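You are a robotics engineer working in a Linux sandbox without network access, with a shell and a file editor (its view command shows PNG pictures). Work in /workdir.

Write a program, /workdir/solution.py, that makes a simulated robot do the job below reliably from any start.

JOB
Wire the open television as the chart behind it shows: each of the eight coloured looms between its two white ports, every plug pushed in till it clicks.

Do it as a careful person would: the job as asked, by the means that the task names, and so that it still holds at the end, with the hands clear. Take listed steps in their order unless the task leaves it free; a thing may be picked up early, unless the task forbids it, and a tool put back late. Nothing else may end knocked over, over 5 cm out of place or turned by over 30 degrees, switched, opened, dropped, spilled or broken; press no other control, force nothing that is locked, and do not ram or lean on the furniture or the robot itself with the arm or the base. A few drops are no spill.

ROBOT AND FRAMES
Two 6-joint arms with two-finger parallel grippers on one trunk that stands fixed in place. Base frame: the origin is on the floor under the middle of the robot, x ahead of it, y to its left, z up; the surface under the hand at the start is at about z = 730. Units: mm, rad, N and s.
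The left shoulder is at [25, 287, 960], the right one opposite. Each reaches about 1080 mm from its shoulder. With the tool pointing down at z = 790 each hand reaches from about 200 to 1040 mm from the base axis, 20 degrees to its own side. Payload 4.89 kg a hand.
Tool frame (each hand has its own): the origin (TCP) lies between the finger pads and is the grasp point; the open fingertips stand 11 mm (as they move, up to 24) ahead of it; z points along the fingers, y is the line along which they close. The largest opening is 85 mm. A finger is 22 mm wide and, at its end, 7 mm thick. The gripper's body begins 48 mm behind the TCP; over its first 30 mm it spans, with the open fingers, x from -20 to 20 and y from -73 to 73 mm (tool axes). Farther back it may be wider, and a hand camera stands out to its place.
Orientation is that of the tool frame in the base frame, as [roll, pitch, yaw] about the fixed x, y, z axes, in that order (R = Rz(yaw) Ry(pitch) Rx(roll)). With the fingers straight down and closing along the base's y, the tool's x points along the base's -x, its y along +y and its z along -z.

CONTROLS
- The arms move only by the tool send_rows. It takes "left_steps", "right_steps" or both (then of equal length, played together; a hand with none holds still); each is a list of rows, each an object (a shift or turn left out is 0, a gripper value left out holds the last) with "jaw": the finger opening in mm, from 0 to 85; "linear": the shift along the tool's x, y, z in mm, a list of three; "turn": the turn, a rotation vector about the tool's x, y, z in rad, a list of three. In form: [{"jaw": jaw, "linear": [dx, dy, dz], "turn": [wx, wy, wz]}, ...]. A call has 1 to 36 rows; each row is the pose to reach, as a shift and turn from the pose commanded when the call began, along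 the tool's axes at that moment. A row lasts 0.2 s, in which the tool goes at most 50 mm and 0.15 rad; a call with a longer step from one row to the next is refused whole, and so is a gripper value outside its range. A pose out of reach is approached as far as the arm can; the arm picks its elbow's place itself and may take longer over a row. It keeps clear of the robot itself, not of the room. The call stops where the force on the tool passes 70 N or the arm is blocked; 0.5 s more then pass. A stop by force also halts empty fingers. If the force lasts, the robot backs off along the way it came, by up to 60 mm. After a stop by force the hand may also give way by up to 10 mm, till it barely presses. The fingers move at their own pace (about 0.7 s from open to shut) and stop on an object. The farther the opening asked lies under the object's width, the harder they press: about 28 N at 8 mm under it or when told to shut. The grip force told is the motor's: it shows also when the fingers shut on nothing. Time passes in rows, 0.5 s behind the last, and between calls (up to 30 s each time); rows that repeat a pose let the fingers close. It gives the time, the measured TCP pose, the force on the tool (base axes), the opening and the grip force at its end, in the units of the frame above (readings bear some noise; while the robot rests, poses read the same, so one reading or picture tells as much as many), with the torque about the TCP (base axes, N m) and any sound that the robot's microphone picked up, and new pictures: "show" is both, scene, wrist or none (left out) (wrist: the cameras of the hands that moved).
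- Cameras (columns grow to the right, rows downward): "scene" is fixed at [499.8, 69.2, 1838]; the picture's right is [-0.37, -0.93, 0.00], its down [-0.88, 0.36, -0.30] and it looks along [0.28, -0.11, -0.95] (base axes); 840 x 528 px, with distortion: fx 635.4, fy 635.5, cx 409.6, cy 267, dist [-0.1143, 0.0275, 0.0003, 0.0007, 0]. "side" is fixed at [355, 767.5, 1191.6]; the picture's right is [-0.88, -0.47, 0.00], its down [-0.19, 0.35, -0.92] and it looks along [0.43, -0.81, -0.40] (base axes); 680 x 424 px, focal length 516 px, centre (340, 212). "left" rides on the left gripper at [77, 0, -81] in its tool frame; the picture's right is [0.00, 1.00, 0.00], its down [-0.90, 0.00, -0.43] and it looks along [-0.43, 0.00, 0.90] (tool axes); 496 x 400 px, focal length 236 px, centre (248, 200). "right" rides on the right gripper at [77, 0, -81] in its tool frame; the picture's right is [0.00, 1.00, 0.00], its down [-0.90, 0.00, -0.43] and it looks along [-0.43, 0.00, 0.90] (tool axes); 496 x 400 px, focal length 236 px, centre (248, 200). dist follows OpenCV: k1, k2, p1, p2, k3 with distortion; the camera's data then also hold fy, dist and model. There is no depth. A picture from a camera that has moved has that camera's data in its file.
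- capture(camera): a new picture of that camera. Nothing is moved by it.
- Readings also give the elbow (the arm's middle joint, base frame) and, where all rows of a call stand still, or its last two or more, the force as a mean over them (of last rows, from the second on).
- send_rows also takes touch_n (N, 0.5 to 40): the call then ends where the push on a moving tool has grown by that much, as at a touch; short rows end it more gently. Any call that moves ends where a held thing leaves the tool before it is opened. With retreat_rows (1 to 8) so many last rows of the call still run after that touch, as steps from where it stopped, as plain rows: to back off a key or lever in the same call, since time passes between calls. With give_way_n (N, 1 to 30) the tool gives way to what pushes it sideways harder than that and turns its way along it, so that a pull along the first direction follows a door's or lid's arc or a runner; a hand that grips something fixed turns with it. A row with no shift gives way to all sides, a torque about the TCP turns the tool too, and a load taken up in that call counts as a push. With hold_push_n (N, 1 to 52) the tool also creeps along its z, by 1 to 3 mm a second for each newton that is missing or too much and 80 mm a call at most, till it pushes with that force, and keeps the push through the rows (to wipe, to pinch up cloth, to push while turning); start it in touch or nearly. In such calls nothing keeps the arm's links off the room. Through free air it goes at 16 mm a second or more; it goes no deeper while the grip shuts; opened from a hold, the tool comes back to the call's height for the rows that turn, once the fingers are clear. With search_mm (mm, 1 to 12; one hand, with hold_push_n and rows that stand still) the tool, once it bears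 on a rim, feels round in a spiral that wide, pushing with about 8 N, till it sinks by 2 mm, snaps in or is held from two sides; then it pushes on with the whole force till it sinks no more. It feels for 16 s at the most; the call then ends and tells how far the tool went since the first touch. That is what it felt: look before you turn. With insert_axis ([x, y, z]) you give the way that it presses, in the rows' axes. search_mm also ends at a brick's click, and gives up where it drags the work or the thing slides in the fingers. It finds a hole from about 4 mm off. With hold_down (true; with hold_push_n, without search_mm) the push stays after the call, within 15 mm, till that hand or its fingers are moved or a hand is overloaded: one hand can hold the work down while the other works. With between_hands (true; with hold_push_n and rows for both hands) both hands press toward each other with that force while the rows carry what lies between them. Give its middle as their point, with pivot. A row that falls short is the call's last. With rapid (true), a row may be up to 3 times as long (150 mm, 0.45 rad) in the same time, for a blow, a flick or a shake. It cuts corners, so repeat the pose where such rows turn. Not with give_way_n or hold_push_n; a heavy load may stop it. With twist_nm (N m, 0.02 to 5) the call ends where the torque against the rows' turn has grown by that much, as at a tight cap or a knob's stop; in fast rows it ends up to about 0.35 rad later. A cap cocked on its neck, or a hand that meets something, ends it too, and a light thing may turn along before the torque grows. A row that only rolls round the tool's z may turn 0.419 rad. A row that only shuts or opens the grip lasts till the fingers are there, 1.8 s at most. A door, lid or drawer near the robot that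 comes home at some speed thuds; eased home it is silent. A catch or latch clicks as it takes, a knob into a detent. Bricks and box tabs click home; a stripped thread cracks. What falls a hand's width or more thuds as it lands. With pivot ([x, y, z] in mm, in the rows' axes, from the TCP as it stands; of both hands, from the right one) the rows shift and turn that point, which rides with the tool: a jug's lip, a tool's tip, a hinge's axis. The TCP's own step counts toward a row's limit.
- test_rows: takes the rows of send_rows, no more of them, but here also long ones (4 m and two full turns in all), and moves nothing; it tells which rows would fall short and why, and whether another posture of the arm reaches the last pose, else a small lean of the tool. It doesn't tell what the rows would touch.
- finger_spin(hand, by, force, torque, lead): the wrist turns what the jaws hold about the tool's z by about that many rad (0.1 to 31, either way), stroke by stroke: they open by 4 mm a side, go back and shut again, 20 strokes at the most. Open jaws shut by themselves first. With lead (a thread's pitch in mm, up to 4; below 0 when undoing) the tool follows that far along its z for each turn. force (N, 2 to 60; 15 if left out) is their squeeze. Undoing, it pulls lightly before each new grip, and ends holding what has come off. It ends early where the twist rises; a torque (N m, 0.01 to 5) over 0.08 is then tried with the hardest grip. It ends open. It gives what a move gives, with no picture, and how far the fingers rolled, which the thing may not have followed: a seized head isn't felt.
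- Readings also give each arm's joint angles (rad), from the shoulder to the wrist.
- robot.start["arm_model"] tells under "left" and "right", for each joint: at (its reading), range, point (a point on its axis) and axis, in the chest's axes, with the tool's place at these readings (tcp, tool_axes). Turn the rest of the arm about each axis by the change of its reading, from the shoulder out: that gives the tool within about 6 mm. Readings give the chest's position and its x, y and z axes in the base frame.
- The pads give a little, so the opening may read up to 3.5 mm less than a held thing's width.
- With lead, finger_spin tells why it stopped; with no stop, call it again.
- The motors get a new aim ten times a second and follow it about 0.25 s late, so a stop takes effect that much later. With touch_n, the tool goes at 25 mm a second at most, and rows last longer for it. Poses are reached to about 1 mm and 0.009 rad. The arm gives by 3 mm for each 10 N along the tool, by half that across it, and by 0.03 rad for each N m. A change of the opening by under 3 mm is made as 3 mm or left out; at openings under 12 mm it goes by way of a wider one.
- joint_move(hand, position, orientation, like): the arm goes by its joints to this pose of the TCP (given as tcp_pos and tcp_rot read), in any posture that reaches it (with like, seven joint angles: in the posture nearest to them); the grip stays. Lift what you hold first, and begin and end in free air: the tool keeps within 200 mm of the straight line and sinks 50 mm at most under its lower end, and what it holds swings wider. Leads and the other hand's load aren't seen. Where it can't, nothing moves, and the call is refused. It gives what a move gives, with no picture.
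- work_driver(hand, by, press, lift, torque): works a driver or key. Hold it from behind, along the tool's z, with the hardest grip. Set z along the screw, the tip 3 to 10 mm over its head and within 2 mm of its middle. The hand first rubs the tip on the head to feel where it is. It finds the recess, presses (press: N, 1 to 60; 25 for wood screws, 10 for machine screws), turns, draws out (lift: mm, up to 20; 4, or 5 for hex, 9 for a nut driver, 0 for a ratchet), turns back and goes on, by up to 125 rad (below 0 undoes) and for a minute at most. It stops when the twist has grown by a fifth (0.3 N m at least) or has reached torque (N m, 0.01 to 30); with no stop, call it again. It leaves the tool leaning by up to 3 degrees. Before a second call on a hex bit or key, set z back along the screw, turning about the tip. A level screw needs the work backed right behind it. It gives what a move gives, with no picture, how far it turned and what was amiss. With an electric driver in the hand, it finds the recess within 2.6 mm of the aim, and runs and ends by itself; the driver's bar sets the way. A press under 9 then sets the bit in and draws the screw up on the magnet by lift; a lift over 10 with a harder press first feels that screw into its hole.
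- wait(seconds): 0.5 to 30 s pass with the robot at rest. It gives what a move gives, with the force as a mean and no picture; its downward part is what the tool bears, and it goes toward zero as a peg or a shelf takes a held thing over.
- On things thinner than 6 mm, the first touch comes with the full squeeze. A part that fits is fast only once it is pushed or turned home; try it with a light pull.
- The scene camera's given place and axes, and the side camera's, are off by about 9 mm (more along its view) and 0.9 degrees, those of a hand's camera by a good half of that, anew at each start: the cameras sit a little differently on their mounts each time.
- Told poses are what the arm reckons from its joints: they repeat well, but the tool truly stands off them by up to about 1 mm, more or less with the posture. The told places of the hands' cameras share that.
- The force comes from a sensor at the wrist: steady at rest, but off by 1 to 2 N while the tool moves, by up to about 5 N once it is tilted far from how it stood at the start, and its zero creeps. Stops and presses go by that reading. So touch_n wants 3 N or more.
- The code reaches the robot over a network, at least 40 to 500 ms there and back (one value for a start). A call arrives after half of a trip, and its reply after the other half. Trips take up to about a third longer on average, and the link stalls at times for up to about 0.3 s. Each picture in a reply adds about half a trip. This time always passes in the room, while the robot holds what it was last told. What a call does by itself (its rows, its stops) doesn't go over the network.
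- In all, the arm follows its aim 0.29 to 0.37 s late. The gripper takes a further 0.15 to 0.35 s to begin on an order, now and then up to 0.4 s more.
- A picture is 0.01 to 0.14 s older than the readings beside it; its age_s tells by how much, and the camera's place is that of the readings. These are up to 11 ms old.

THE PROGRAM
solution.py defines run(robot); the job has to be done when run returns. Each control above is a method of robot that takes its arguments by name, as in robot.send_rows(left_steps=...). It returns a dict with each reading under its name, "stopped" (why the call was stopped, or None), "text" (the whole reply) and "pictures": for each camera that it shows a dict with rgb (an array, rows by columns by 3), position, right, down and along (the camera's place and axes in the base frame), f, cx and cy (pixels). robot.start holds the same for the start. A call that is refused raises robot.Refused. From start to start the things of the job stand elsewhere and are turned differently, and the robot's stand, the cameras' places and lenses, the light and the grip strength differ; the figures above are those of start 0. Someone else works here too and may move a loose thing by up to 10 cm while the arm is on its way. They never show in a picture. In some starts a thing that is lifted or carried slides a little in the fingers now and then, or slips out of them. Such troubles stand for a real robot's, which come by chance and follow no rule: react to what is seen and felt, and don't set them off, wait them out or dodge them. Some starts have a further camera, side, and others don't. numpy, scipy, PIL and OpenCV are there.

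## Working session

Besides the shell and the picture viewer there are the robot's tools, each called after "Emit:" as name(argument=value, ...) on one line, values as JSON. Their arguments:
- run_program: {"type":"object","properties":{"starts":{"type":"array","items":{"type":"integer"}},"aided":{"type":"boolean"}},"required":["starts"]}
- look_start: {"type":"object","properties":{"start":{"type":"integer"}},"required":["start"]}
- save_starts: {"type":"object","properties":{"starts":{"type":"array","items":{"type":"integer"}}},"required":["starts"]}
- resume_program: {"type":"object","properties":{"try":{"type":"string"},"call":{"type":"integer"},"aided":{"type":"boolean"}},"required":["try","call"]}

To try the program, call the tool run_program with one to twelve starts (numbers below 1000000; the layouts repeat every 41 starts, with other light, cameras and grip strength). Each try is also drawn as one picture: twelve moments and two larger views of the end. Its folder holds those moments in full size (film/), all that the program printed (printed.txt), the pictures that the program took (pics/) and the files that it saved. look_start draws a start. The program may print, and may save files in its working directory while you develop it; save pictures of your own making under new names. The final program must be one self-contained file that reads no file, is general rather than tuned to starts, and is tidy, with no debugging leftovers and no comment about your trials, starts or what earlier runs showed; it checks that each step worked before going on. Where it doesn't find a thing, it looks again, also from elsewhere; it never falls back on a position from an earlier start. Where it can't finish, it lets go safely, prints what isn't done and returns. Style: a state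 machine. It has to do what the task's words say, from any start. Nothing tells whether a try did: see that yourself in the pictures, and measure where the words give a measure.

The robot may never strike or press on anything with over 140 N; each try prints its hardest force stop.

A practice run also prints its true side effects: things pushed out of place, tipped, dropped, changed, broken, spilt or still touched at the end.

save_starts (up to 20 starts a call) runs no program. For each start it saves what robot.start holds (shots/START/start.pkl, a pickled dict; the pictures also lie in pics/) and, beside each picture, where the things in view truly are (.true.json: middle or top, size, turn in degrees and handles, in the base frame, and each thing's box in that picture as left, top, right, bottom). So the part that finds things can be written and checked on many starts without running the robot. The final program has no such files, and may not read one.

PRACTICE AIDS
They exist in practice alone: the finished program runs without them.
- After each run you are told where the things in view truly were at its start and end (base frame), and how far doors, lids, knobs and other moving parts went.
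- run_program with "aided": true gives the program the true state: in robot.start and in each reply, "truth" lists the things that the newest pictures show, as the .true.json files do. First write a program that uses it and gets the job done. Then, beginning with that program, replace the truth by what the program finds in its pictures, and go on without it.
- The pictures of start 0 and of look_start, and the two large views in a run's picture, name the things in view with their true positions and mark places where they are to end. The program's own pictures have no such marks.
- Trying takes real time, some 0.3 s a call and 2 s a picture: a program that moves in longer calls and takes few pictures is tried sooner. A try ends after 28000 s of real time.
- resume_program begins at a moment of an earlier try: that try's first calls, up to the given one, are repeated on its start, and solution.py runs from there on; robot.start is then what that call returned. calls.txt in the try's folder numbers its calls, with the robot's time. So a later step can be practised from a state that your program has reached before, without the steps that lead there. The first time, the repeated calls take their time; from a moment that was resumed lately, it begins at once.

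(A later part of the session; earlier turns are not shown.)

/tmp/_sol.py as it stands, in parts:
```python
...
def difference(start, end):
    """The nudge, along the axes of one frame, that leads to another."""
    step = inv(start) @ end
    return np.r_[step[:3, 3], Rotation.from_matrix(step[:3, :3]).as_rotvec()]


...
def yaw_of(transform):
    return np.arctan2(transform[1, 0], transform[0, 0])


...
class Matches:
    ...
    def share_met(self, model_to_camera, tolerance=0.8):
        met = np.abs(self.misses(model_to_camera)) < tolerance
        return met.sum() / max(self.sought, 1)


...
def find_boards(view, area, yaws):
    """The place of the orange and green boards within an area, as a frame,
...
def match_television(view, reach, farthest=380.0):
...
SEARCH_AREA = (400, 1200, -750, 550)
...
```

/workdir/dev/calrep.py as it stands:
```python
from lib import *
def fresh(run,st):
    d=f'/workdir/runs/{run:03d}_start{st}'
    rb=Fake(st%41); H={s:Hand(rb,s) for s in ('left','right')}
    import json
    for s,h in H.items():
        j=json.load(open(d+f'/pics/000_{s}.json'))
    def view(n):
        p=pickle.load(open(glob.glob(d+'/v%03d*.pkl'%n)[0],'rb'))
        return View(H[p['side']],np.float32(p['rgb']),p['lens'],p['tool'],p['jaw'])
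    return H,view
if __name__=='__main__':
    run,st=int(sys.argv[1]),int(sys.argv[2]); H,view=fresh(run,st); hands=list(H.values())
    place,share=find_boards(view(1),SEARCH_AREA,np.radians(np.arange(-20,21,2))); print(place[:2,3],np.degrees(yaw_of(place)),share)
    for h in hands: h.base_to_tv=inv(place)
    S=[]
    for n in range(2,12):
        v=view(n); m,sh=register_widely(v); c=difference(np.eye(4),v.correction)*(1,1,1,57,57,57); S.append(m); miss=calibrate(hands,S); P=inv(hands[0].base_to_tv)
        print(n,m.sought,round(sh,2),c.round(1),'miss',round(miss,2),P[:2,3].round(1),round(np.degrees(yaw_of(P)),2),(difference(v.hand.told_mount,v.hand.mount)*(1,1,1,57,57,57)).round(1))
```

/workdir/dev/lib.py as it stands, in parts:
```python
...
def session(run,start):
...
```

```bash
cd /workdir/dev; cat > calstat.py <<'EOF'
from calrep import *
for run in (11,13,15):
  for d in sorted(glob.glob(f'/workdir/runs/{run:03d}_*')):
    st=int(d.split('start')[1]); H,view=session(run,st); P=inv(H['left'].base_to_tv)
    sh=[match_television(v,1.5).share_met(inv(v.camera)) for v in map(view,range(2,12))]
    H0,v0=fresh(run,st); place,share=find_boards(v0(1),SEARCH_AREA,np.radians(np.arange(-20,21,2)))
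    print(st,P[:2,3].round(1),round(np.degrees(yaw_of(P)),2),'fb',(place-P)[:2,3].round(),round(np.degrees(yaw_of(place))),*[(difference(h.told_mount,h.mount)*(1,1,1,57,57,57)).round(1) for h in H.values()],'sh %.2f %.2f'%(np.mean(sh),min(sh)))
EOF
python calstat.py | sed -e 's/  */ /g' -e 's/\[ /[/g' -e 's/ \]/]/g'
```

```text
0 [783.9 -65.3] -0.02 fb [1. 3.] 0 [1.5 -3.1 2.2 -0.4 -0.5 0.2] [5.1 3.7 -2.8 -0.8 0.7 -0.3] sh 0.84 0.74
1 [783.7 -64.7] 0.02 fb [1. 2.] 0 [2.4 -2.3 -3.4 0. -0.7 -0.6] [0.3 2.8 -0.1 0.1 0. 0.3] sh 0.84 0.67
2 [783.8 -65.1] -0.07 fb [4. 3.] 0 [0. -1.6 2.8 0.4 -0.3 -0.] [-1.6 3.9 11.6 0. -0.2 -0.] sh 0.86 0.68
3 [784. -64.6] 0.02 fb [3. -0.] 0 [2.2 -1.1 1.7 0.4 -0.1 -0.2] [1.1 2. -2.8 0.1 0.6 0.2] sh 0.82 0.64
13 [783.4 -64.7] 0.07 fb [4. 2.] 0 [0.2 -8.4 4.9 -0.4 -0.3 0.5] [3.8 6.4 5.7 0.3 0. 0.1] sh 0.85 0.72
14 [834. -115.4] -0.1 fb [-1. 3.] 0 [1.2 0.2 4. -0. -0.6 -0.3] [-0.3 0.4 -4.2 0.2 -0.5 0.7] sh 0.85 0.76
23 [833.7 -165.1] 0.12 fb [-4. 0.] 0 [-3.4 1.2 -2.8 0.1 0.4 -0.1] [-3. 0.6 0.7 -0.3 0.5 -0.] sh 0.81 0.68
29 [783.9 -265.2] 0.08 fb [9. 3.] 0 [-2.2 -5.8 -0.9 0.3 -0. -0.2] [0.2 -0.9 0.2 -0.7 0.8 0.1] sh 0.84 0.70
4 [784.1 -64.8] 0.1 fb [3. 7.] 0 [-2.7 -3. 5.2 0.5 -0.4 -0.] [3.5 4.3 -7.4 0. -0.1 -0.9] sh 0.82 0.72
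5 [783.9 -164.9] -0.01 fb [4. 5.] 0 [-1.7 -2.4 9.6 -0.1 -0.4 0.2] [-9.6 -5.8 -1.5 -0.6 -0.2 0.1] sh 0.82 0.73
6 [783.9 -64.5] 0.1 fb [-6. -3.] 0 [1.9 3.9 1. -0. 0.2 -0.1] [-2.2 1.3 5.9 -0.2 0.4 -0.1] sh 0.78 0.60
7 [833.8 -115.5] 0.03 fb [1. 1.] 0 [5.2 -4.2 -1.1 -0.1 -0.5 0.3] [-4.2 -2.9 -4.8 0.3 -0. -0.1] sh 0.75 0.53
10 [783.9 -64.8] 0.13 fb [-1. 2.] 0 [-4.6 -2.3 6.2 -0.5 0.4 -0.2] [0.6 -3. 6.4 0.3 0.2 0.] sh 0.81 0.62
11 [833.7 -164.9] 0.0 fb [1. -3.] 0 [0.8 -2.1 2.5 0.2 0.3 -0.2] [-1.5 -0.7 -3.3 -0.1 -0.4 0.7] sh 0.83 0.71
12 [833.3 -165.8] 0.49 fb [-11. 1.] 0 [7.3 4.9 -2.9 1. -1.2 -1.3] [-3.5 3.5 15. 0.3 0.4 -0.7] sh 0.55 0.24
15 [834.2 -115.] -0.02 fb [1. 0.] 0 [-1.3 -0.5 6.3 -0. 0.3 0.2] [5.2 4.5 10.9 -0. -0.4 -0.] sh 0.83 0.67
25 [783.6 -65.] -0.15 fb [6. 7.] 0 [0.3 -2.7 -0.2 0.7 -0.8 0.5] [-0.1 -0.6 9.8 0.1 -0. 0.3] sh 0.85 0.76
31 [833.8 -65.1] 0.11 fb [-1. 0.] 0 [-1.7 1.6 -7.2 0.4 0.3 0.1] [1.1 3.7 3.8 -0.2 0.2 -0.5] sh 0.84 0.73
33 [784. -64.7] -0.1 fb [4. 2.] 0 [-3.8 -3.1 -4.9 0.1 -0.1 -0.4] [-1. 2.2 3.1 -0.1 -0.1 0.3] sh 0.82 0.68
35 [783.7 -65.] 0.25 fb [-4. 2.] 0 [-3.7 -0.8 -4.5 -0.3 0. 0.2] [-5.8 -2.2 -9.1 -0.2 0.1 -0.4] sh 0.82 0.74
37 [783.7 -65.2] 0.15 fb [1. -15.] 0 [7.1 -1.5 1.3 0. 1. 0.3] [-2. 4.9 3.9 0.2 0.3 0.6] sh 0.83 0.71
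38 [833.9 -65.2] -0.07 fb [1. -5.] 0 [2.2 2.8 -3. 0.4 0.1 0.5] [-3.3 0.9 4.3 0.8 0.5 0.1] sh 0.87 0.78
8 [784.1 -64.9] 0.1 fb [1. -5.] -2 [1.5 -1.1 -2.1 0.4 0.5 -0.7] [1.2 -1.3 2.6 0.6 -0.2 0.1] sh 0.84 0.72
9 [833.7 -114.9] 0.01 fb [-6. 10.] 0 [-4.8 5.1 -7.3 0.4 -0.4 0.] [0.6 0.5 4.1 -0.2 -0.2 0.6] sh 0.88 0.79
```

```bash
cd /workdir/dev; wc -l parts/p?.py; cat parts/p0.py parts/p1.py parts/p2.py
```

```text
  102 parts/p0.py
  108 parts/p1.py
  265 parts/p2.py
  260 parts/p3.py
  105 parts/p4.py
  246 parts/p5.py
  125 parts/p6.py
  231 parts/p7.py
  261 parts/p8.py
  420 parts/p9.py
 2123 total
"""Wire the open television: eight coloured looms, sixteen plugs.

The hand cameras are calibrated against the television itself.  From then on
a state machine surveys the looms, plans one plug at a time, picks it up,
carries it to its port and pushes it in till it clicks.

Lengths are in mm, angles in rad, forces in N.  A frame is a 4 x 4 matrix.
Unless a name says otherwise, places are given in the television's frame: its
origin is on the floor under the set's middle, x points at the chart, y left.
"""
import itertools
from collections import Counter
from dataclasses import dataclass, field
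from enum import Enum, auto
from functools import lru_cache, partial

import cv2
import numpy as np
from numpy.linalg import inv, norm
from scipy import ndimage, sparse
from scipy.optimize import least_squares
from scipy.sparse.csgraph import dijkstra
from scipy.spatial.distance import cdist
from scipy.spatial.transform import Rotation

# ---------------------------------------------------------------- geometry

UP = np.array([0.0, 0.0, 1.0])
FINGERS_DOWN = np.diag([-1.0, 1.0, -1.0])


def frame(position=(0, 0, 0), yaw=0.0, pitch=0.0, roll=0.0):
    result = np.eye(4)
    result[:3, :3] = Rotation.from_euler("ZYX", [yaw, pitch, roll]).as_matrix()
    result[:3, 3] = position
    return result


def nudge(step):
    """The frame for a shift and a rotation vector, six numbers in all."""
    result = frame(step[:3])
    result[:3, :3] = Rotation.from_rotvec(step[3:]).as_matrix()
    return result


def difference(start, end):
    """The nudge, along the axes of one frame, that leads to another."""
    step = inv(start) @ end
    return np.r_[step[:3, 3], Rotation.from_matrix(step[:3, :3]).as_rotvec()]


def apply(transform, points):
    return np.asarray(points) @ transform[:3, :3].T + transform[:3, 3]


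def shifted(transform, shift):
    result = transform.copy()
    result[:3, 3] += shift
    return result


def heading(angle):
    return np.array([np.cos(angle), np.sin(angle), 0.0])


def yaw_of(transform):
    return np.arctan2(transform[1, 0], transform[0, 0])


def pitch_of(transform):
    return -np.arcsin(np.clip(transform[2, 0], -1, 1))


def roll_of(transform):
    """The roll of a thing that is the same upside down."""
    return wrap(2 * np.arctan2(transform[2, 1], transform[2, 2])) / 2


def bearing_of(vector):
    return np.arctan2(vector[1], vector[0])


def distance(one, other):
    """How far two frames lie apart, seen from above."""
    return norm(one[:2, 3] - other[:2, 3])


def wrap(angle):
    return (angle + np.pi) % (2 * np.pi) - np.pi


def tool_frame(position, yaw=0.0, lean=0.0, roll=0.0):
    """Fingers down.  The camera looks toward yaw; a lean points them there."""
    result = frame(position, yaw, -lean, roll)
    result[:3, :3] = result[:3, :3] @ FINGERS_DOWN
    return result


def box_corners(xs, ys, zs):
    return np.array(list(itertools.product(xs, ys, zs)), float)


# ------------------------------------------------------- the things at hand

BENCH, PAN, BOARD, PORT_AXIS, PORT_TOP = 730.0, 760.0, 768.0, 773.6, 779.0
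PORT_DEPTH = 10.3

# A plug's frame: origin in its middle, x toward its nose, z across its faces.
PLUG_REAR, PLUG_SHOULDER, PLUG_NOSE = -12.5, 5.5, 12.5
PLUG_HALF, NOSE_HALF = 5.0, 2.8
CORD = 4.0

LEFTWARD, RIGHTWARD, AWAY, TOWARD = np.pi / 2, -np.pi / 2, 0.0, np.pi


@dataclass(frozen=True)
class Port:
    """The middle of a port's mouth and the way in which its plug goes in."""
    name: str
    x: float
    y: float
    inward: float

    def seat(self, short_by=0.0):
        """The frame of a plug that is home, or that far short of it."""
        back = (PLUG_SHOULDER + short_by) * heading(self.inward)
        return frame(np.array([self.x, self.y, PORT_AXIS]) - back, self.inward)


@dataclass(frozen=True)
class Loom:
    """The span lies between the middles of the two plugs."""
    name: str
    colour: tuple
    width: float
    pins: int
    span: float
    ports: tuple


# The wiring that the chart shows, in the order in which it is best done.
LOOMS = (
    Loom("green", (45, 114, 62), 12.5, 3, 265,
         (Port("SPK L", -97, 96, TOWARD), Port("MAIN", 9, -104.3, AWAY))),
    Loom("purple", (85, 53, 110), 12.5, 3, 170,
         (Port("KEYS", -97, -176.1, TOWARD), Port("MAIN", 9, -194.1, AWAY))),
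    Loom("brown", (111, 74, 52), 17, 4, 168,
         (Port("SWITCH", -97, 187.1, TOWARD), Port("POWER", 9, 150, AWAY))),
    Loom("yellow", (148, 122, 20), 12.5, 3, 170,
         (Port("SPK R", -97, -96.3, TOWARD), Port("MAIN", 9, -149.1, AWAY))),
    Loom("pink", (210, 122, 157), 17, 4, 188,
         (Port("LIGHT", -97, 40.2, TOWARD), Port("POWER", 25, 85, LEFTWARD))),
    Loom("red", (168, 52, 48), 22, 5, 188,
         (Port("POWER", 107, 85, LEFTWARD), Port("MAIN", 107, -75, RIGHTWARD))),
    Loom("orange", (172, 94, 34), 17, 4, 188,
         (Port("POWER", 65, 85, LEFTWARD), Port("MAIN", 69, -75, RIGHTWARD))),
    Loom("blue", (42, 66, 135), 22, 5, 188,
         (Port("PANEL", -97, -37.2, TOWARD), Port("MAIN", 31, -75, RIGHTWARD))),
)

# Rectangles as x from, x to, y from, y to.
CASE, PAN_AREA = (-139, 139, -226, 226), (-132, 132, -219, 219)
BOARDS = {
    "POWER": (9, 127, 85, 212), "MAIN": (9, 127, -212, -75),
    "SWITCH": (-127, -97, 162, 212), "SPK L": (-127, -97, 81, 153),
    "LIGHT": (-127, -97, 7.8, 72), "PANEL": (-127, -97, -70, -4.2),
    "SPK R": (-127, -97, -153, -81), "KEYS": (-127, -97, -211.8, -162.2),
}
# Brackets, the chart's foot and the parts on the boards, with their heights.
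FITTINGS = (
    ((-155, -139, 138, 202), 756), ((-155, -139, -202, -138), 756),
    ((139, 170, -222, 222), 756),
    ((32, 124, 110, 208), 800), ((62, 104, -182, -140), 786),
    ((76, 127, -212, -185), 782), ((-127, -97, 108, 153), 784),
    ((-127, -97, -153, -108), 784),
)
CHART_FOOT, CHART_SLOPE, CHART_HALF, CHART_TOP = 160.0, 0.28, 222.0, 1040.0
BENCH_AREA = (-190, 258, -575, 575)
BACK_WALL, RIGHT_WALL = (258, 900, -900, 900), (-900, 900, -900, -585)
DOOR = (-900, -226, -900, -562)


def within(rectangle, x, y, margin=0.0):
    x0, x1, y0, y1 = rectangle
    return ((x > x0 - margin) & (x < x1 + margin)
            & (y > y0 - margin) & (y < y1 + margin))


def solids():
    """The boxes that stand on the bench or the pan, each as a rectangle and
    the heights of its foot and its top."""
    for rectangle in BOARDS.values():
        yield rectangle, BOARD - 2, BOARD
    for rectangle, top in FITTINGS:
        yield rectangle, BOARD if top > PAN else BENCH, top
    for loom in LOOMS:
        half = loom.width / 2 + 1.3
        for port in loom.ports:
            corners = apply(frame((port.x, port.y, 0), port.inward),
                            [(0, -half, 0), (PORT_DEPTH, half, 0)])
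            yield np.sort(corners, axis=0).T[:2].ravel(), BOARD, PORT_TOP


SOLIDS = tuple(solids())


def floor_height(x, y):
    return np.where(within(CASE, x, y), PAN, BENCH)


# ------------------------------------------------------------------- hands

JAW_OPEN = 85.0
WRIST_TURN_LIMIT = 2.98


def fingertip(jaw):
    """How far the fingertips stand ahead of the TCP."""
    return float(np.interp(jaw, [22, 30, 40, 50, 60, 85],
                           [24, 23.5, 22.4, 20.8, 18.7, 11]))


def finger_pieces(jaw):
    """Both fingers as convex sets of corners in the tool's frame."""
    inner, tip = jaw / 2, fingertip(jaw)
    sections = ((tip, 11, inner, inner + 8),
                (tip - 9, 11, inner, inner + 12.5),
                (tip - 21, 11, inner, inner + 15.5),
                (tip - 36, 12, inner, inner + 19),
                (tip - 46, 16, inner, inner + 29),
                (-62, 20, inner * 0.6, max(inner + 29, 62)))
    for side in (-1, 1):
        rings = [box_corners((-half, half), (side * near, side * far), (z,))
                 for z, half, near, far in sections]
        for lower, upper in zip(rings, rings[1:]):
            yield np.vstack([lower, upper])


def sample(image, pixels, blend=cv2.INTER_LINEAR):
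    """An image's values at a grid of pixels; zero outside it."""
    return cv2.remap(image, np.float32(pixels), None, blend)


@dataclass
class View:
    """A picture from a hand's camera."""
    hand: "Hand"
    rgb: np.ndarray
    lens: tuple
    tool_in_base: np.ndarray
    jaw: float
    correction: np.ndarray = field(default_factory=lambda: np.eye(4))

    def __post_init__(self):
        """Mask what the fingers leave in sight."""
        self.clear = np.zeros(self.rgb.shape[:2], np.uint8)
        self.clear[2:-2, 2:-2] = 255
        for piece in finger_pieces(self.jaw):
            self.paint(self.clear, apply(inv(self.hand.mount), piece), 0)

    @property
    def tool(self):
        return self.hand.base_to_tv @ self.tool_in_base @ self.correction

    @property
    def camera(self):
        return self.tool @ self.hand.mount

    def pixels(self, points_in_camera):
        """Column and row, with the first pixel's middle at 0, 0."""
        f, cx, cy = self.lens
        depth = np.maximum(points_in_camera[..., 2:], 1.0)
        return f * points_in_camera[..., :2] / depth + (cx - 0.5, cy - 0.5)

    def project(self, points):
        return self.pixels(apply(inv(self.camera), points))

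    def locate(self, column, row, height):
        """The points at this height that these pixels show."""
        f, cx, cy = self.lens
        camera = self.camera
        rays = np.stack(np.broadcast_arrays(column + 0.5 - cx, row + 0.5 - cy, f),
                        axis=-1) @ camera[:3, :3].T
        lengths = (height - camera[2, 3]) / np.minimum(rays[..., 2], -1.0)
        return camera[:3, 3] + rays * lengths[..., None]

    def scale(self, points):
        """Pixels to the millimetre."""
        depth = apply(inv(self.camera), points)[..., 2]
        return self.lens[0] / np.maximum(depth, 1.0)

    def paint(self, image, corners, value):
        """Fill the outline of a convex body given in the camera's frame."""
        ahead = corners[:, 2] > 5
        cuts = [a + (b - a) * (5 - a[2]) / (b[2] - a[2])
                for a in corners[ahead] for b in corners[~ahead]]
        if ahead.any():
            outline = self.pixels(np.vstack([corners[ahead], *cuts]))
            cv2.fillConvexPoly(image, cv2.convexHull(np.int32(outline * 8)),
                               value, shift=3)

    def cover(self, corners):
        """Mark what a convex body hides as out of sight."""
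        self.paint(self.clear, apply(inv(self.camera), corners), 0)

    def read(self, image, points, blend=cv2.INTER_LINEAR):
        """What an image of this view holds where the points appear."""
        spots = self.project(points)
        if spots.ndim == 3:
            return sample(image, spots, blend)
        return sample(image, spots[None], blend)[0]

    def shows(self, points):
        return self.read(self.clear, points) > 250


class Hand:
    """One arm with its gripper and camera."""

    def __init__(self, robot, side):
        self.robot, self.side = robot, side
        self.sign = 1 if side == "left" else -1
        self.base_to_tv = np.eye(4)
        self.surroundings = None
        self.gain = np.ones(3, np.float32)
        self.heard = ""
        self.note(robot.start)
        self.rest_force = self.force
        picture = robot.start["pictures"][side]
        camera = frame(picture["position"])
        axes = [picture[name] for name in ("right", "down", "along")]
        camera[:3, :3] = Rotation.from_matrix(np.transpose(axes)).as_matrix()
        self.mount = self.told_mount = inv(self.tool_in_base) @ camera
        self.measure_links(robot.start)

    def measure_links(self, start):
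        model = start["arm_model"][self.side]
        points, across = np.array(model["point"]), np.array(model["axis"][1])
        flat = points - np.outer(points @ across, across)
        self.shoulder = points[0] + start["chest position"]
        self.arm_length = norm(flat[3] - flat[1]) + norm(flat[4] - flat[3])
        self.wrist_offset = abs((points[6] - points[0]) @ across)
        to_tcp = np.array(model["tcp"]) - points[5]
        self.wrist_length = abs(to_tcp @ model["axis"][5])
        self.hand_length = abs(to_tcp @ model["axis"][6])

    def note(self, reply):
        roll, pitch, yaw = reply[self.side + "_tcp_rot"]
        self.tool_in_base = frame(reply[self.side + "_tcp_pos"], yaw, pitch, roll)
        self.jaw = reply[self.side + "_gripper_width"]
        self.force = self.base_to_tv[:3, :3] @ reply[self.side + "_contact_force"]
        self.stopped = reply["stopped"]
        self.heard += str(reply.get("heard", ""))

    @property
    def tool(self):
        return self.base_to_tv @ self.tool_in_base

    @property
    def load(self):
        return self.force - self.rest_force

    def posture(self, tool):
        """For a tool frame: the reach to spare, the bearing of the arm's
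        plane, the turn of the last joint and the middles of the wrist's
        three housings."""
        shoulder = apply(self.base_to_tv, self.shoulder)
        wrist = tool[:3, 3] - self.hand_length * tool[:3, 2] - shoulder
        sine = min(1.0, self.wrist_offset / np.hypot(wrist[0], wrist[1]))
        bearing = np.arctan2(wrist[1], wrist[0]) + self.sign * np.arcsin(sine)
        across = heading(bearing + np.pi / 2)
        link = np.cross(tool[:3, 2], across)
        link /= norm(link)
        inner = wrist - self.wrist_length * link
        forearm_end = inner + self.sign * self.wrist_offset * across
        turn = np.arctan2(link @ -tool[:3, 1], link @ -tool[:3, 0])
        return (self.arm_length - norm(forearm_end), bearing, turn,
                shoulder + [wrist, inner, forearm_end])

    def reaches(self, tool, spare=4.0):
        slack, _, turn, _ = self.posture(tool)
        return slack >= spare and abs(turn) < WRIST_TURN_LIMIT

    def within_reach(self, tool):
        """The tool frame, drawn toward the shoulder as far as need be."""
        for _ in range(3):
            slack, bearing, _, _ = self.posture(tool)
            if slack < 2:
                tool = shifted(tool, (slack - 2) * heading(bearing))
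        return tool

    def stretched(self, tool):
        """The tool frame, tilted toward the shoulder as far as need be."""
        axis = heading(self.posture(tool)[1] - np.pi / 2)
        for tilt in np.arange(0, 0.61, 0.1):
            tilted = tool.copy()
            tilted[:3, :3] = Rotation.from_rotvec(tilt * axis).as_matrix() @ tool[:3, :3]
            if self.posture(tilted)[0] > 10:
                break
        return tilted

    def coordinates(self, tool):
        """Position, yaw, lean and roll; the yaw counts the wrist's turns."""
        _, bearing, turn, _ = self.posture(tool)
        upright = Rotation.from_matrix(tool[:3, :3] @ FINGERS_DOWN)
        yaw, pitch, roll = upright.as_euler("ZYX")
        yaw = bearing + turn + wrap(yaw - bearing - turn)
        return np.r_[tool[:3, 3], yaw, -pitch, roll]

    def path(self, waypoints, step=42.0):
        """The tool frames of the rows that lead through the waypoints."""
        stations = [self.coordinates(tool) for tool in waypoints]
        for start, end in zip(stations, stations[1:]):
            change = end - start
            count = max(norm(change[:3]) / step, norm(change[3:]) / 0.135, 1)
            for share in np.linspace(0, 1, int(np.ceil(count)) + 1)[1:]:
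                now = start + share * change
                yield self.within_reach(tool_frame(now[:3], *now[3:]))

    def paced(self, tools):
        """Divide the rows near obstacles, and where the arm is so nearly
        straight that its elbow would have to move fast."""
        tools = [self.tool, *tools]
        gaps = [max(0.0, self.surroundings.gap(self, tool, self.jaw)) if self.surroundings
                else np.inf for tool in tools]
        bends = np.sqrt([8 * max(0.0, self.posture(tool)[0]) / self.arm_length for tool in tools])
        for i, (before, after) in enumerate(zip(tools, tools[1:])):
            change = difference(before, after)
            size = max(norm(change[:3]), 310 * norm(change[3:]))
            longest = 14 + min(*gaps[i:i + 2], 30)
            parts = max(size / longest, abs(bends[i + 1] - bends[i]) / 0.15, 1)
            for share in np.linspace(0, 1, int(np.ceil(parts)) + 1)[1:]:
                yield before @ nudge(share * change)

    def move(self, *waypoints, step=42.0, jaw=None, hold=0, **options):
        """Go through the waypoints; False if the robot stopped on the way."""
        pending = list(self.paced(self.path([self.tool, *waypoints], step)))
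        pending += [pending[-1]] * hold
        while pending:
            rows = []
            while pending and len(rows) < 36:
                change = difference(self.tool, pending[0])
                if rows and norm(change[3:]) > 2.9:
                    break
                pending.pop(0)
                rows.append({"linear": change[:3].tolist(),
                             "turn": change[3:].tolist()})
            if jaw is not None:
                rows[0]["jaw"] = float(jaw)
            if not self.send(rows, **options):
                return False
        return True

    def send(self, rows, **options):
        self.note(self.robot.send_rows(**{self.side + "_steps": rows}, **options))
        return not self.stopped

    def shift(self, vector, **options):
        """Shift the commanded pose, which differs from the measured one while
        the arm is under load."""
        linear = self.tool[:3, :3].T @ vector
        shares = np.linspace(0, 1, int(norm(vector) / 4) + 2)[1:]
        return self.send([{"linear": (share * linear).tolist()} for share in shares],
                         **options)

    def set_jaw(self, jaw):
        self.send([{"jaw": float(jaw)}] * 4)

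    def look(self):
        picture = self.robot.capture(camera=self.side)["pictures"][self.side]
        return View(self, np.float32(picture["rgb"]),
                    (picture["f"], picture["cx"], picture["cy"]),
                    self.tool_in_base, self.jaw)
```

```bash
cd /workdir/dev; cat parts/p3.py; cat calrep.py; cat calstat.py
```

```text
# ---------------------------------------------------- fitting edge models

RISING, FALLING, ANY, OUTLINE = range(4)


class Edges:
    """Points along the edges of a model.  Each has its edge's direction, the
    direction across it, and the kind of change that is expected that way."""

    def __init__(self):
        self.parts = []

    def add(self, start, end, across, kind, facing=UP, spacing=2.0):
        """The edge shows to a camera on the side that it is facing."""
        start, end = np.asarray(start, float), np.asarray(end, float)
        length = norm(end - start)
        for share in np.linspace(0, 1, max(2, int(length / spacing) + 1)):
            self.parts.append((start + share * (end - start),
                               (end - start) / length, across, facing, kind))

    def close(self):
        columns = [np.array(column) for column in zip(*self.parts)]
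        self.points, self.along, self.across, self.facing, self.kind = columns
        return self


@dataclass
class Matches:
    """Model points, and the lines in a picture on which they should lie."""
    view: View
    points: np.ndarray
    normals: np.ndarray
    targets: np.ndarray
    sought: int

    def misses(self, model_to_camera):
        pixels = self.view.pixels(apply(model_to_camera, self.points))
        return np.sum((pixels - self.targets) * self.normals, axis=1)

    def share_met(self, model_to_camera, tolerance=0.8):
        met = np.abs(self.misses(model_to_camera)) < tolerance
        return met.sum() / max(self.sought, 1)


def match_edges(view, edges, visible, model_to_camera, reach, likeness=None):
    """Seek each visible edge point up to reach pixels across its edge."""
    def pixels(points):
        return view.pixels(apply(model_to_camera, points))

    spots = pixels(edges.points)
    along = pixels(edges.points + 0.1 * edges.along) - spots
    along /= norm(along, axis=1, keepdims=True) + 1e-9
    normals = along[:, ::-1] * (1, -1)
    across = pixels(edges.points + 0.1 * edges.across) - spots
    normals *= np.sign(np.sum(normals * across, axis=1, keepdims=True))
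    points, kind = edges.points[visible], edges.kind[visible, None]
    spots, along, normals = spots[visible], along[visible], normals[visible]
    if not visible.any():
        return Matches(view, points, normals, spots, 0)

    offsets = np.arange(-reach - 1, reach + 1.01, 0.25)
    lines = spots[:, None] + offsets[:, None] * normals[:, None]
    profile = np.mean([sample(view.rgb, lines + side * along[:, None])
                       for side in (-1, 0, 1)], axis=0)
    change, offsets = profile[:, 4:] - profile[:, :-4], offsets[2:-2]
    brighter = change @ (0.3, 0.5, 0.2)
    strength = np.select([kind == RISING, kind == FALLING],
                         [brighter, -brighter], norm(change, axis=2) / 1.5)
    merit = strength * np.exp(-0.5 * (offsets / reach) ** 2)
    if likeness is not None:
        lines, step = lines[:, 2:-2], 1.5 * normals[:, None]
        inside, outside = (sample(likeness, lines + side * step)
                           for side in (1, -1))
        merit *= np.where(kind == OUTLINE, np.maximum(inside - outside, 0), 1)
    peak = np.zeros(strength.shape, bool)
    peak[:, 1:-1] = ((strength[:, 1:-1] >= strength[:, :-2])
                     & (strength[:, 1:-1] > strength[:, 2:]))
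    merit = np.where(peak, merit, 0)
    best = merit.argmax(axis=1)[:, None]
    height = np.take_along_axis(strength, best, axis=1)
    weight = (np.maximum(strength - 0.6 * height, 0)
              * (np.abs(offsets - offsets[best]) < 1.3))
    offset = (weight * offsets).sum(axis=1) / (weight.sum(axis=1) + 1e-9)
    found = merit.max(axis=1) > 5
    targets = spots + offset[:, None] * normals
    return Matches(view, points[found], normals[found], targets[found],
                   len(points))


def solve_step(misses, slack, scale):
    """The nudge that best meets the edges; slack is its expected size."""
    step, slack = np.zeros(len(slack)), np.asarray(slack, float)
    for _ in range(4):
        now = misses(step)
        slopes = np.transpose([(misses(step + 1e-3 * change) - now) / 1e-3
                               for change in np.diag(slack)])
        weight = 1 / (scale ** 2 + now ** 2) / (1 + (now / 3 / scale) ** 2)
        normal = slopes.T @ (slopes * weight[:, None]) + np.eye(len(slack))
        pull = slopes.T @ (weight * now) + step / slack
        step = step - slack * np.linalg.solve(normal, pull)
    return step


# ------------------------------------------------ finding the television

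def television_edges():
    edges = Edges()
    for name, (x0, x1, y0, y1) in BOARDS.items():
        if name.startswith("SPK"):
            continue
        for start, end, inward in (((x0, y0 + 4), (x0, y1 - 4), AWAY),
                                   ((x1, y0 + 4), (x1, y1 - 4), TOWARD),
                                   ((x0 + 4, y0), (x1 - 4, y0), LEFTWARD),
                                   ((x0 + 4, y1), (x1 - 4, y1), RIGHTWARD)):
            if start[0] < 100:
                edges.add((*start, BOARD), (*end, BOARD), heading(inward), ANY,
                          heading(inward) + 0.02 * UP, spacing=6)
    for loom in LOOMS:
        for port in loom.ports:
            add_port_edges(edges, port, loom.width)
    return edges.close()


def add_port_edges(edges, port, width):
    place = frame((port.x, port.y, BOARD), port.inward)
    inward, left = place[:3, 0], place[:3, 1]
    mouth, half, top = width / 2 - 0.75, width / 2 + 1.27, PORT_TOP - BOARD

    def add(start, end, across, kind, facing):
        edges.add(apply(place, start), apply(place, end), across, kind, facing)

    open_side = -inward - 0.4 * UP
    add((0, 1 - mouth, 1.85), (0, mouth - 1, 1.85), UP, FALLING, open_side)
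    add((0, 1 - mouth, 9.7), (0, mouth - 1, 9.7), -UP, FALLING, open_side)
    add((0.94, 2 - half, top), (0.94, half - 2, top), inward, RISING,
        inward - 0.3 * UP)
    for side in (-1, 1):
        add((0, side * mouth, 3.3), (0, side * mouth, 8.2), -side * left,
            FALLING, open_side)
    if port.name == "LIGHT":
        return
    back = PORT_DEPTH - 0.94
    add((back, 2 - half, top), (back, half - 2, top), -inward, RISING,
        -inward - 0.6 * UP)
    for side in (-1, 1):
        y = side * (half - 0.94)
        add((2, y, top), (PORT_DEPTH - 2, y, top), -side * left, RISING,
            -side * left - 0.6 * UP)


TELEVISION = television_edges()


def chroma(rgb):
    logs = np.log(rgb + 4.0)
    return logs[..., :2] - logs[..., 1:]


def find_boards(view, area, yaws):
    """The place of the orange and green boards within an area, as a frame,
    and the share of their faces that was seen there."""
    cell = 2.5
    xs, ys = np.arange(*area[:2], cell), np.arange(*area[2:], cell)
    x, y = np.meshgrid(xs, ys, indexing="ij")
    points = np.dstack([x, y, np.full_like(x, BOARD)])
    red, green = np.moveaxis(chroma(view.read(view.rgb, points)), -1, 0)
    free = view.shows(points)
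    seen = {("POWER", "SWITCH"): free & (red > 0.15) & (green > 0.35),
            ("MAIN", "PANEL"): free & (red < -0.3) & (green > 0.15)}
    rows, columns = 64, 96
    x, y = np.mgrid[-rows:rows + 1, -columns:columns + 1] * cell
    best = (-np.inf, None)
    for yaw in yaws:
        u = x * np.cos(yaw) + y * np.sin(yaw)
        v = y * np.cos(yaw) - x * np.sin(yaw)
        score = faces = 0
        for names, image in seen.items():
            face = np.any([within(BOARDS[name], u, v) for name in names], 0)
            pattern = np.where(face, 1.0, -within(CASE, u, v).astype(float))
            score += cv2.matchTemplate(np.float32(image), np.float32(pattern),
                                       cv2.TM_CCORR)
            faces += face.sum()
        i, j = np.unravel_index(score.argmax(), score.shape)
        if score[i, j] / faces > best[0]:
            best = (score[i, j] / faces,
                    frame((xs[i + rows], ys[j + columns], 0), yaw))
    return best[::-1]


def match_television(view, reach, farthest=380.0):
    camera = view.camera
    sight = camera[:3, 3] - TELEVISION.points
    visible = ((np.sum(sight * TELEVISION.facing, axis=1) > 0)
               & (norm(sight, axis=1) < farthest)
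               & view.shows(TELEVISION.points))
    return match_edges(view, TELEVISION, visible, inv(camera), reach)


def register(view, slack, reaches, farthest=380.0):
    """Correct a view's pose so that the television's edges fit it."""
    for reach in reaches:
        matches = match_television(view, reach, farthest)
        view.correction = np.eye(4)
        tool, mount = view.tool, view.hand.mount
        view.correction = nudge(solve_step(
            lambda step: matches.misses(inv(tool @ nudge(step) @ mount)),
            slack, scale=reach / 3))
    return matches


def register_widely(view):
    """Register a view whose pose may be a centimetre off."""
    trials = []
    for shift in itertools.product((0, -7, 7), (0, -7, 7), (0,)):
        view.correction = frame(shift)
        matches = register(view, [8] * 3 + [0.025] * 3, (6, 4, 3, 2, 1.5))
        trials.append((matches.share_met(inv(view.camera)), view.correction,
                       matches))
    share, view.correction, matches = max(trials, key=lambda trial: trial[0])
    return matches, share


def calibrate(hands, sightings):
    """Solve for the cameras' mounts and the television's place at once."""
    start = hands[0].base_to_tv
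    mounts = [hand.mount for hand in hands]

    def adopt(step):
        for index, hand in enumerate(hands):
            hand.base_to_tv = frame(step[:3], step[3]) @ start
            hand.mount = mounts[index] @ nudge(step[4 + 6 * index:][:6])

    def misses(step):
        adopt(step)
        return np.concatenate([seen.misses(inv(seen.view.camera))
                               for seen in sightings])

    for seen in sightings:
        seen.view.correction = np.eye(4)
    for scale in (20, 2, 0.7):
        slack = [10, 10, 0.01, 0.03] + ([6] * 3 + [0.02] * 3) * len(hands)
        adopt(solve_step(misses, slack, scale))
        start, mounts = hands[0].base_to_tv, [hand.mount for hand in hands]
    return np.median(np.abs(misses(np.zeros(len(slack)))))


def balance_white(hand, views):
    """Scale the camera's channels so that the steel pan is grey and the
    white board has a set brightness."""
    def colour(area, height):
        x, y = np.mgrid[area[0]:area[1]:3.0, area[2]:area[3]:3.0]
        points = np.dstack([x, y, np.full_like(x, height)])
        return np.median(np.vstack([view.read(view.rgb, points)[view.shows(points)]
                                    for view in views]), axis=0)

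    grey = colour((-80, -10, -190, 190), PAN)
    white = colour((-125, -110, 12, 68), BOARD)
    hand.gain = np.float32(200 / grey / np.mean(white / grey))


from lib import *
def fresh(run,st):
    d=f'/workdir/runs/{run:03d}_start{st}'
    rb=Fake(st%41); H={s:Hand(rb,s) for s in ('left','right')}
    import json
    for s,h in H.items():
        j=json.load(open(d+f'/pics/000_{s}.json'))
    def view(n):
        p=pickle.load(open(glob.glob(d+'/v%03d*.pkl'%n)[0],'rb'))
        return View(H[p['side']],np.float32(p['rgb']),p['lens'],p['tool'],p['jaw'])
    return H,view
if __name__=='__main__':
    run,st=int(sys.argv[1]),int(sys.argv[2]); H,view=fresh(run,st); hands=list(H.values())
    place,share=find_boards(view(1),SEARCH_AREA,np.radians(np.arange(-20,21,2))); print(place[:2,3],np.degrees(yaw_of(place)),share)
    for h in hands: h.base_to_tv=inv(place)
    S=[]
    for n in range(2,12):
        v=view(n); m,sh=register_widely(v); c=difference(np.eye(4),v.correction)*(1,1,1,57,57,57); S.append(m); miss=calibrate(hands,S); P=inv(hands[0].base_to_tv)
        print(n,m.sought,round(sh,2),c.round(1),'miss',round(miss,2),P[:2,3].round(1),round(np.degrees(yaw_of(P)),2),(difference(v.hand.told_mount,v.hand.mount)*(1,1,1,57,57,57)).round(1))
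from calrep import *
for run in (11,13,15):
  for d in sorted(glob.glob(f'/workdir/runs/{run:03d}_*')):
    st=int(d.split('start')[1]); H,view=session(run,st); P=inv(H['left'].base_to_tv)
    sh=[match_television(v,1.5).share_met(inv(v.camera)) for v in map(view,range(2,12))]
    H0,v0=fresh(run,st); place,share=find_boards(v0(1),SEARCH_AREA,np.radians(np.arange(-20,21,2)))
    print(st,P[:2,3].round(1),round(np.degrees(yaw_of(P)),2),'fb',(place-P)[:2,3].round(),round(np.degrees(yaw_of(place))),*[(difference(h.told_mount,h.mount)*(1,1,1,57,57,57)).round(1) for h in H.values()],'sh %.2f %.2f'%(np.mean(sh),min(sh)))
```

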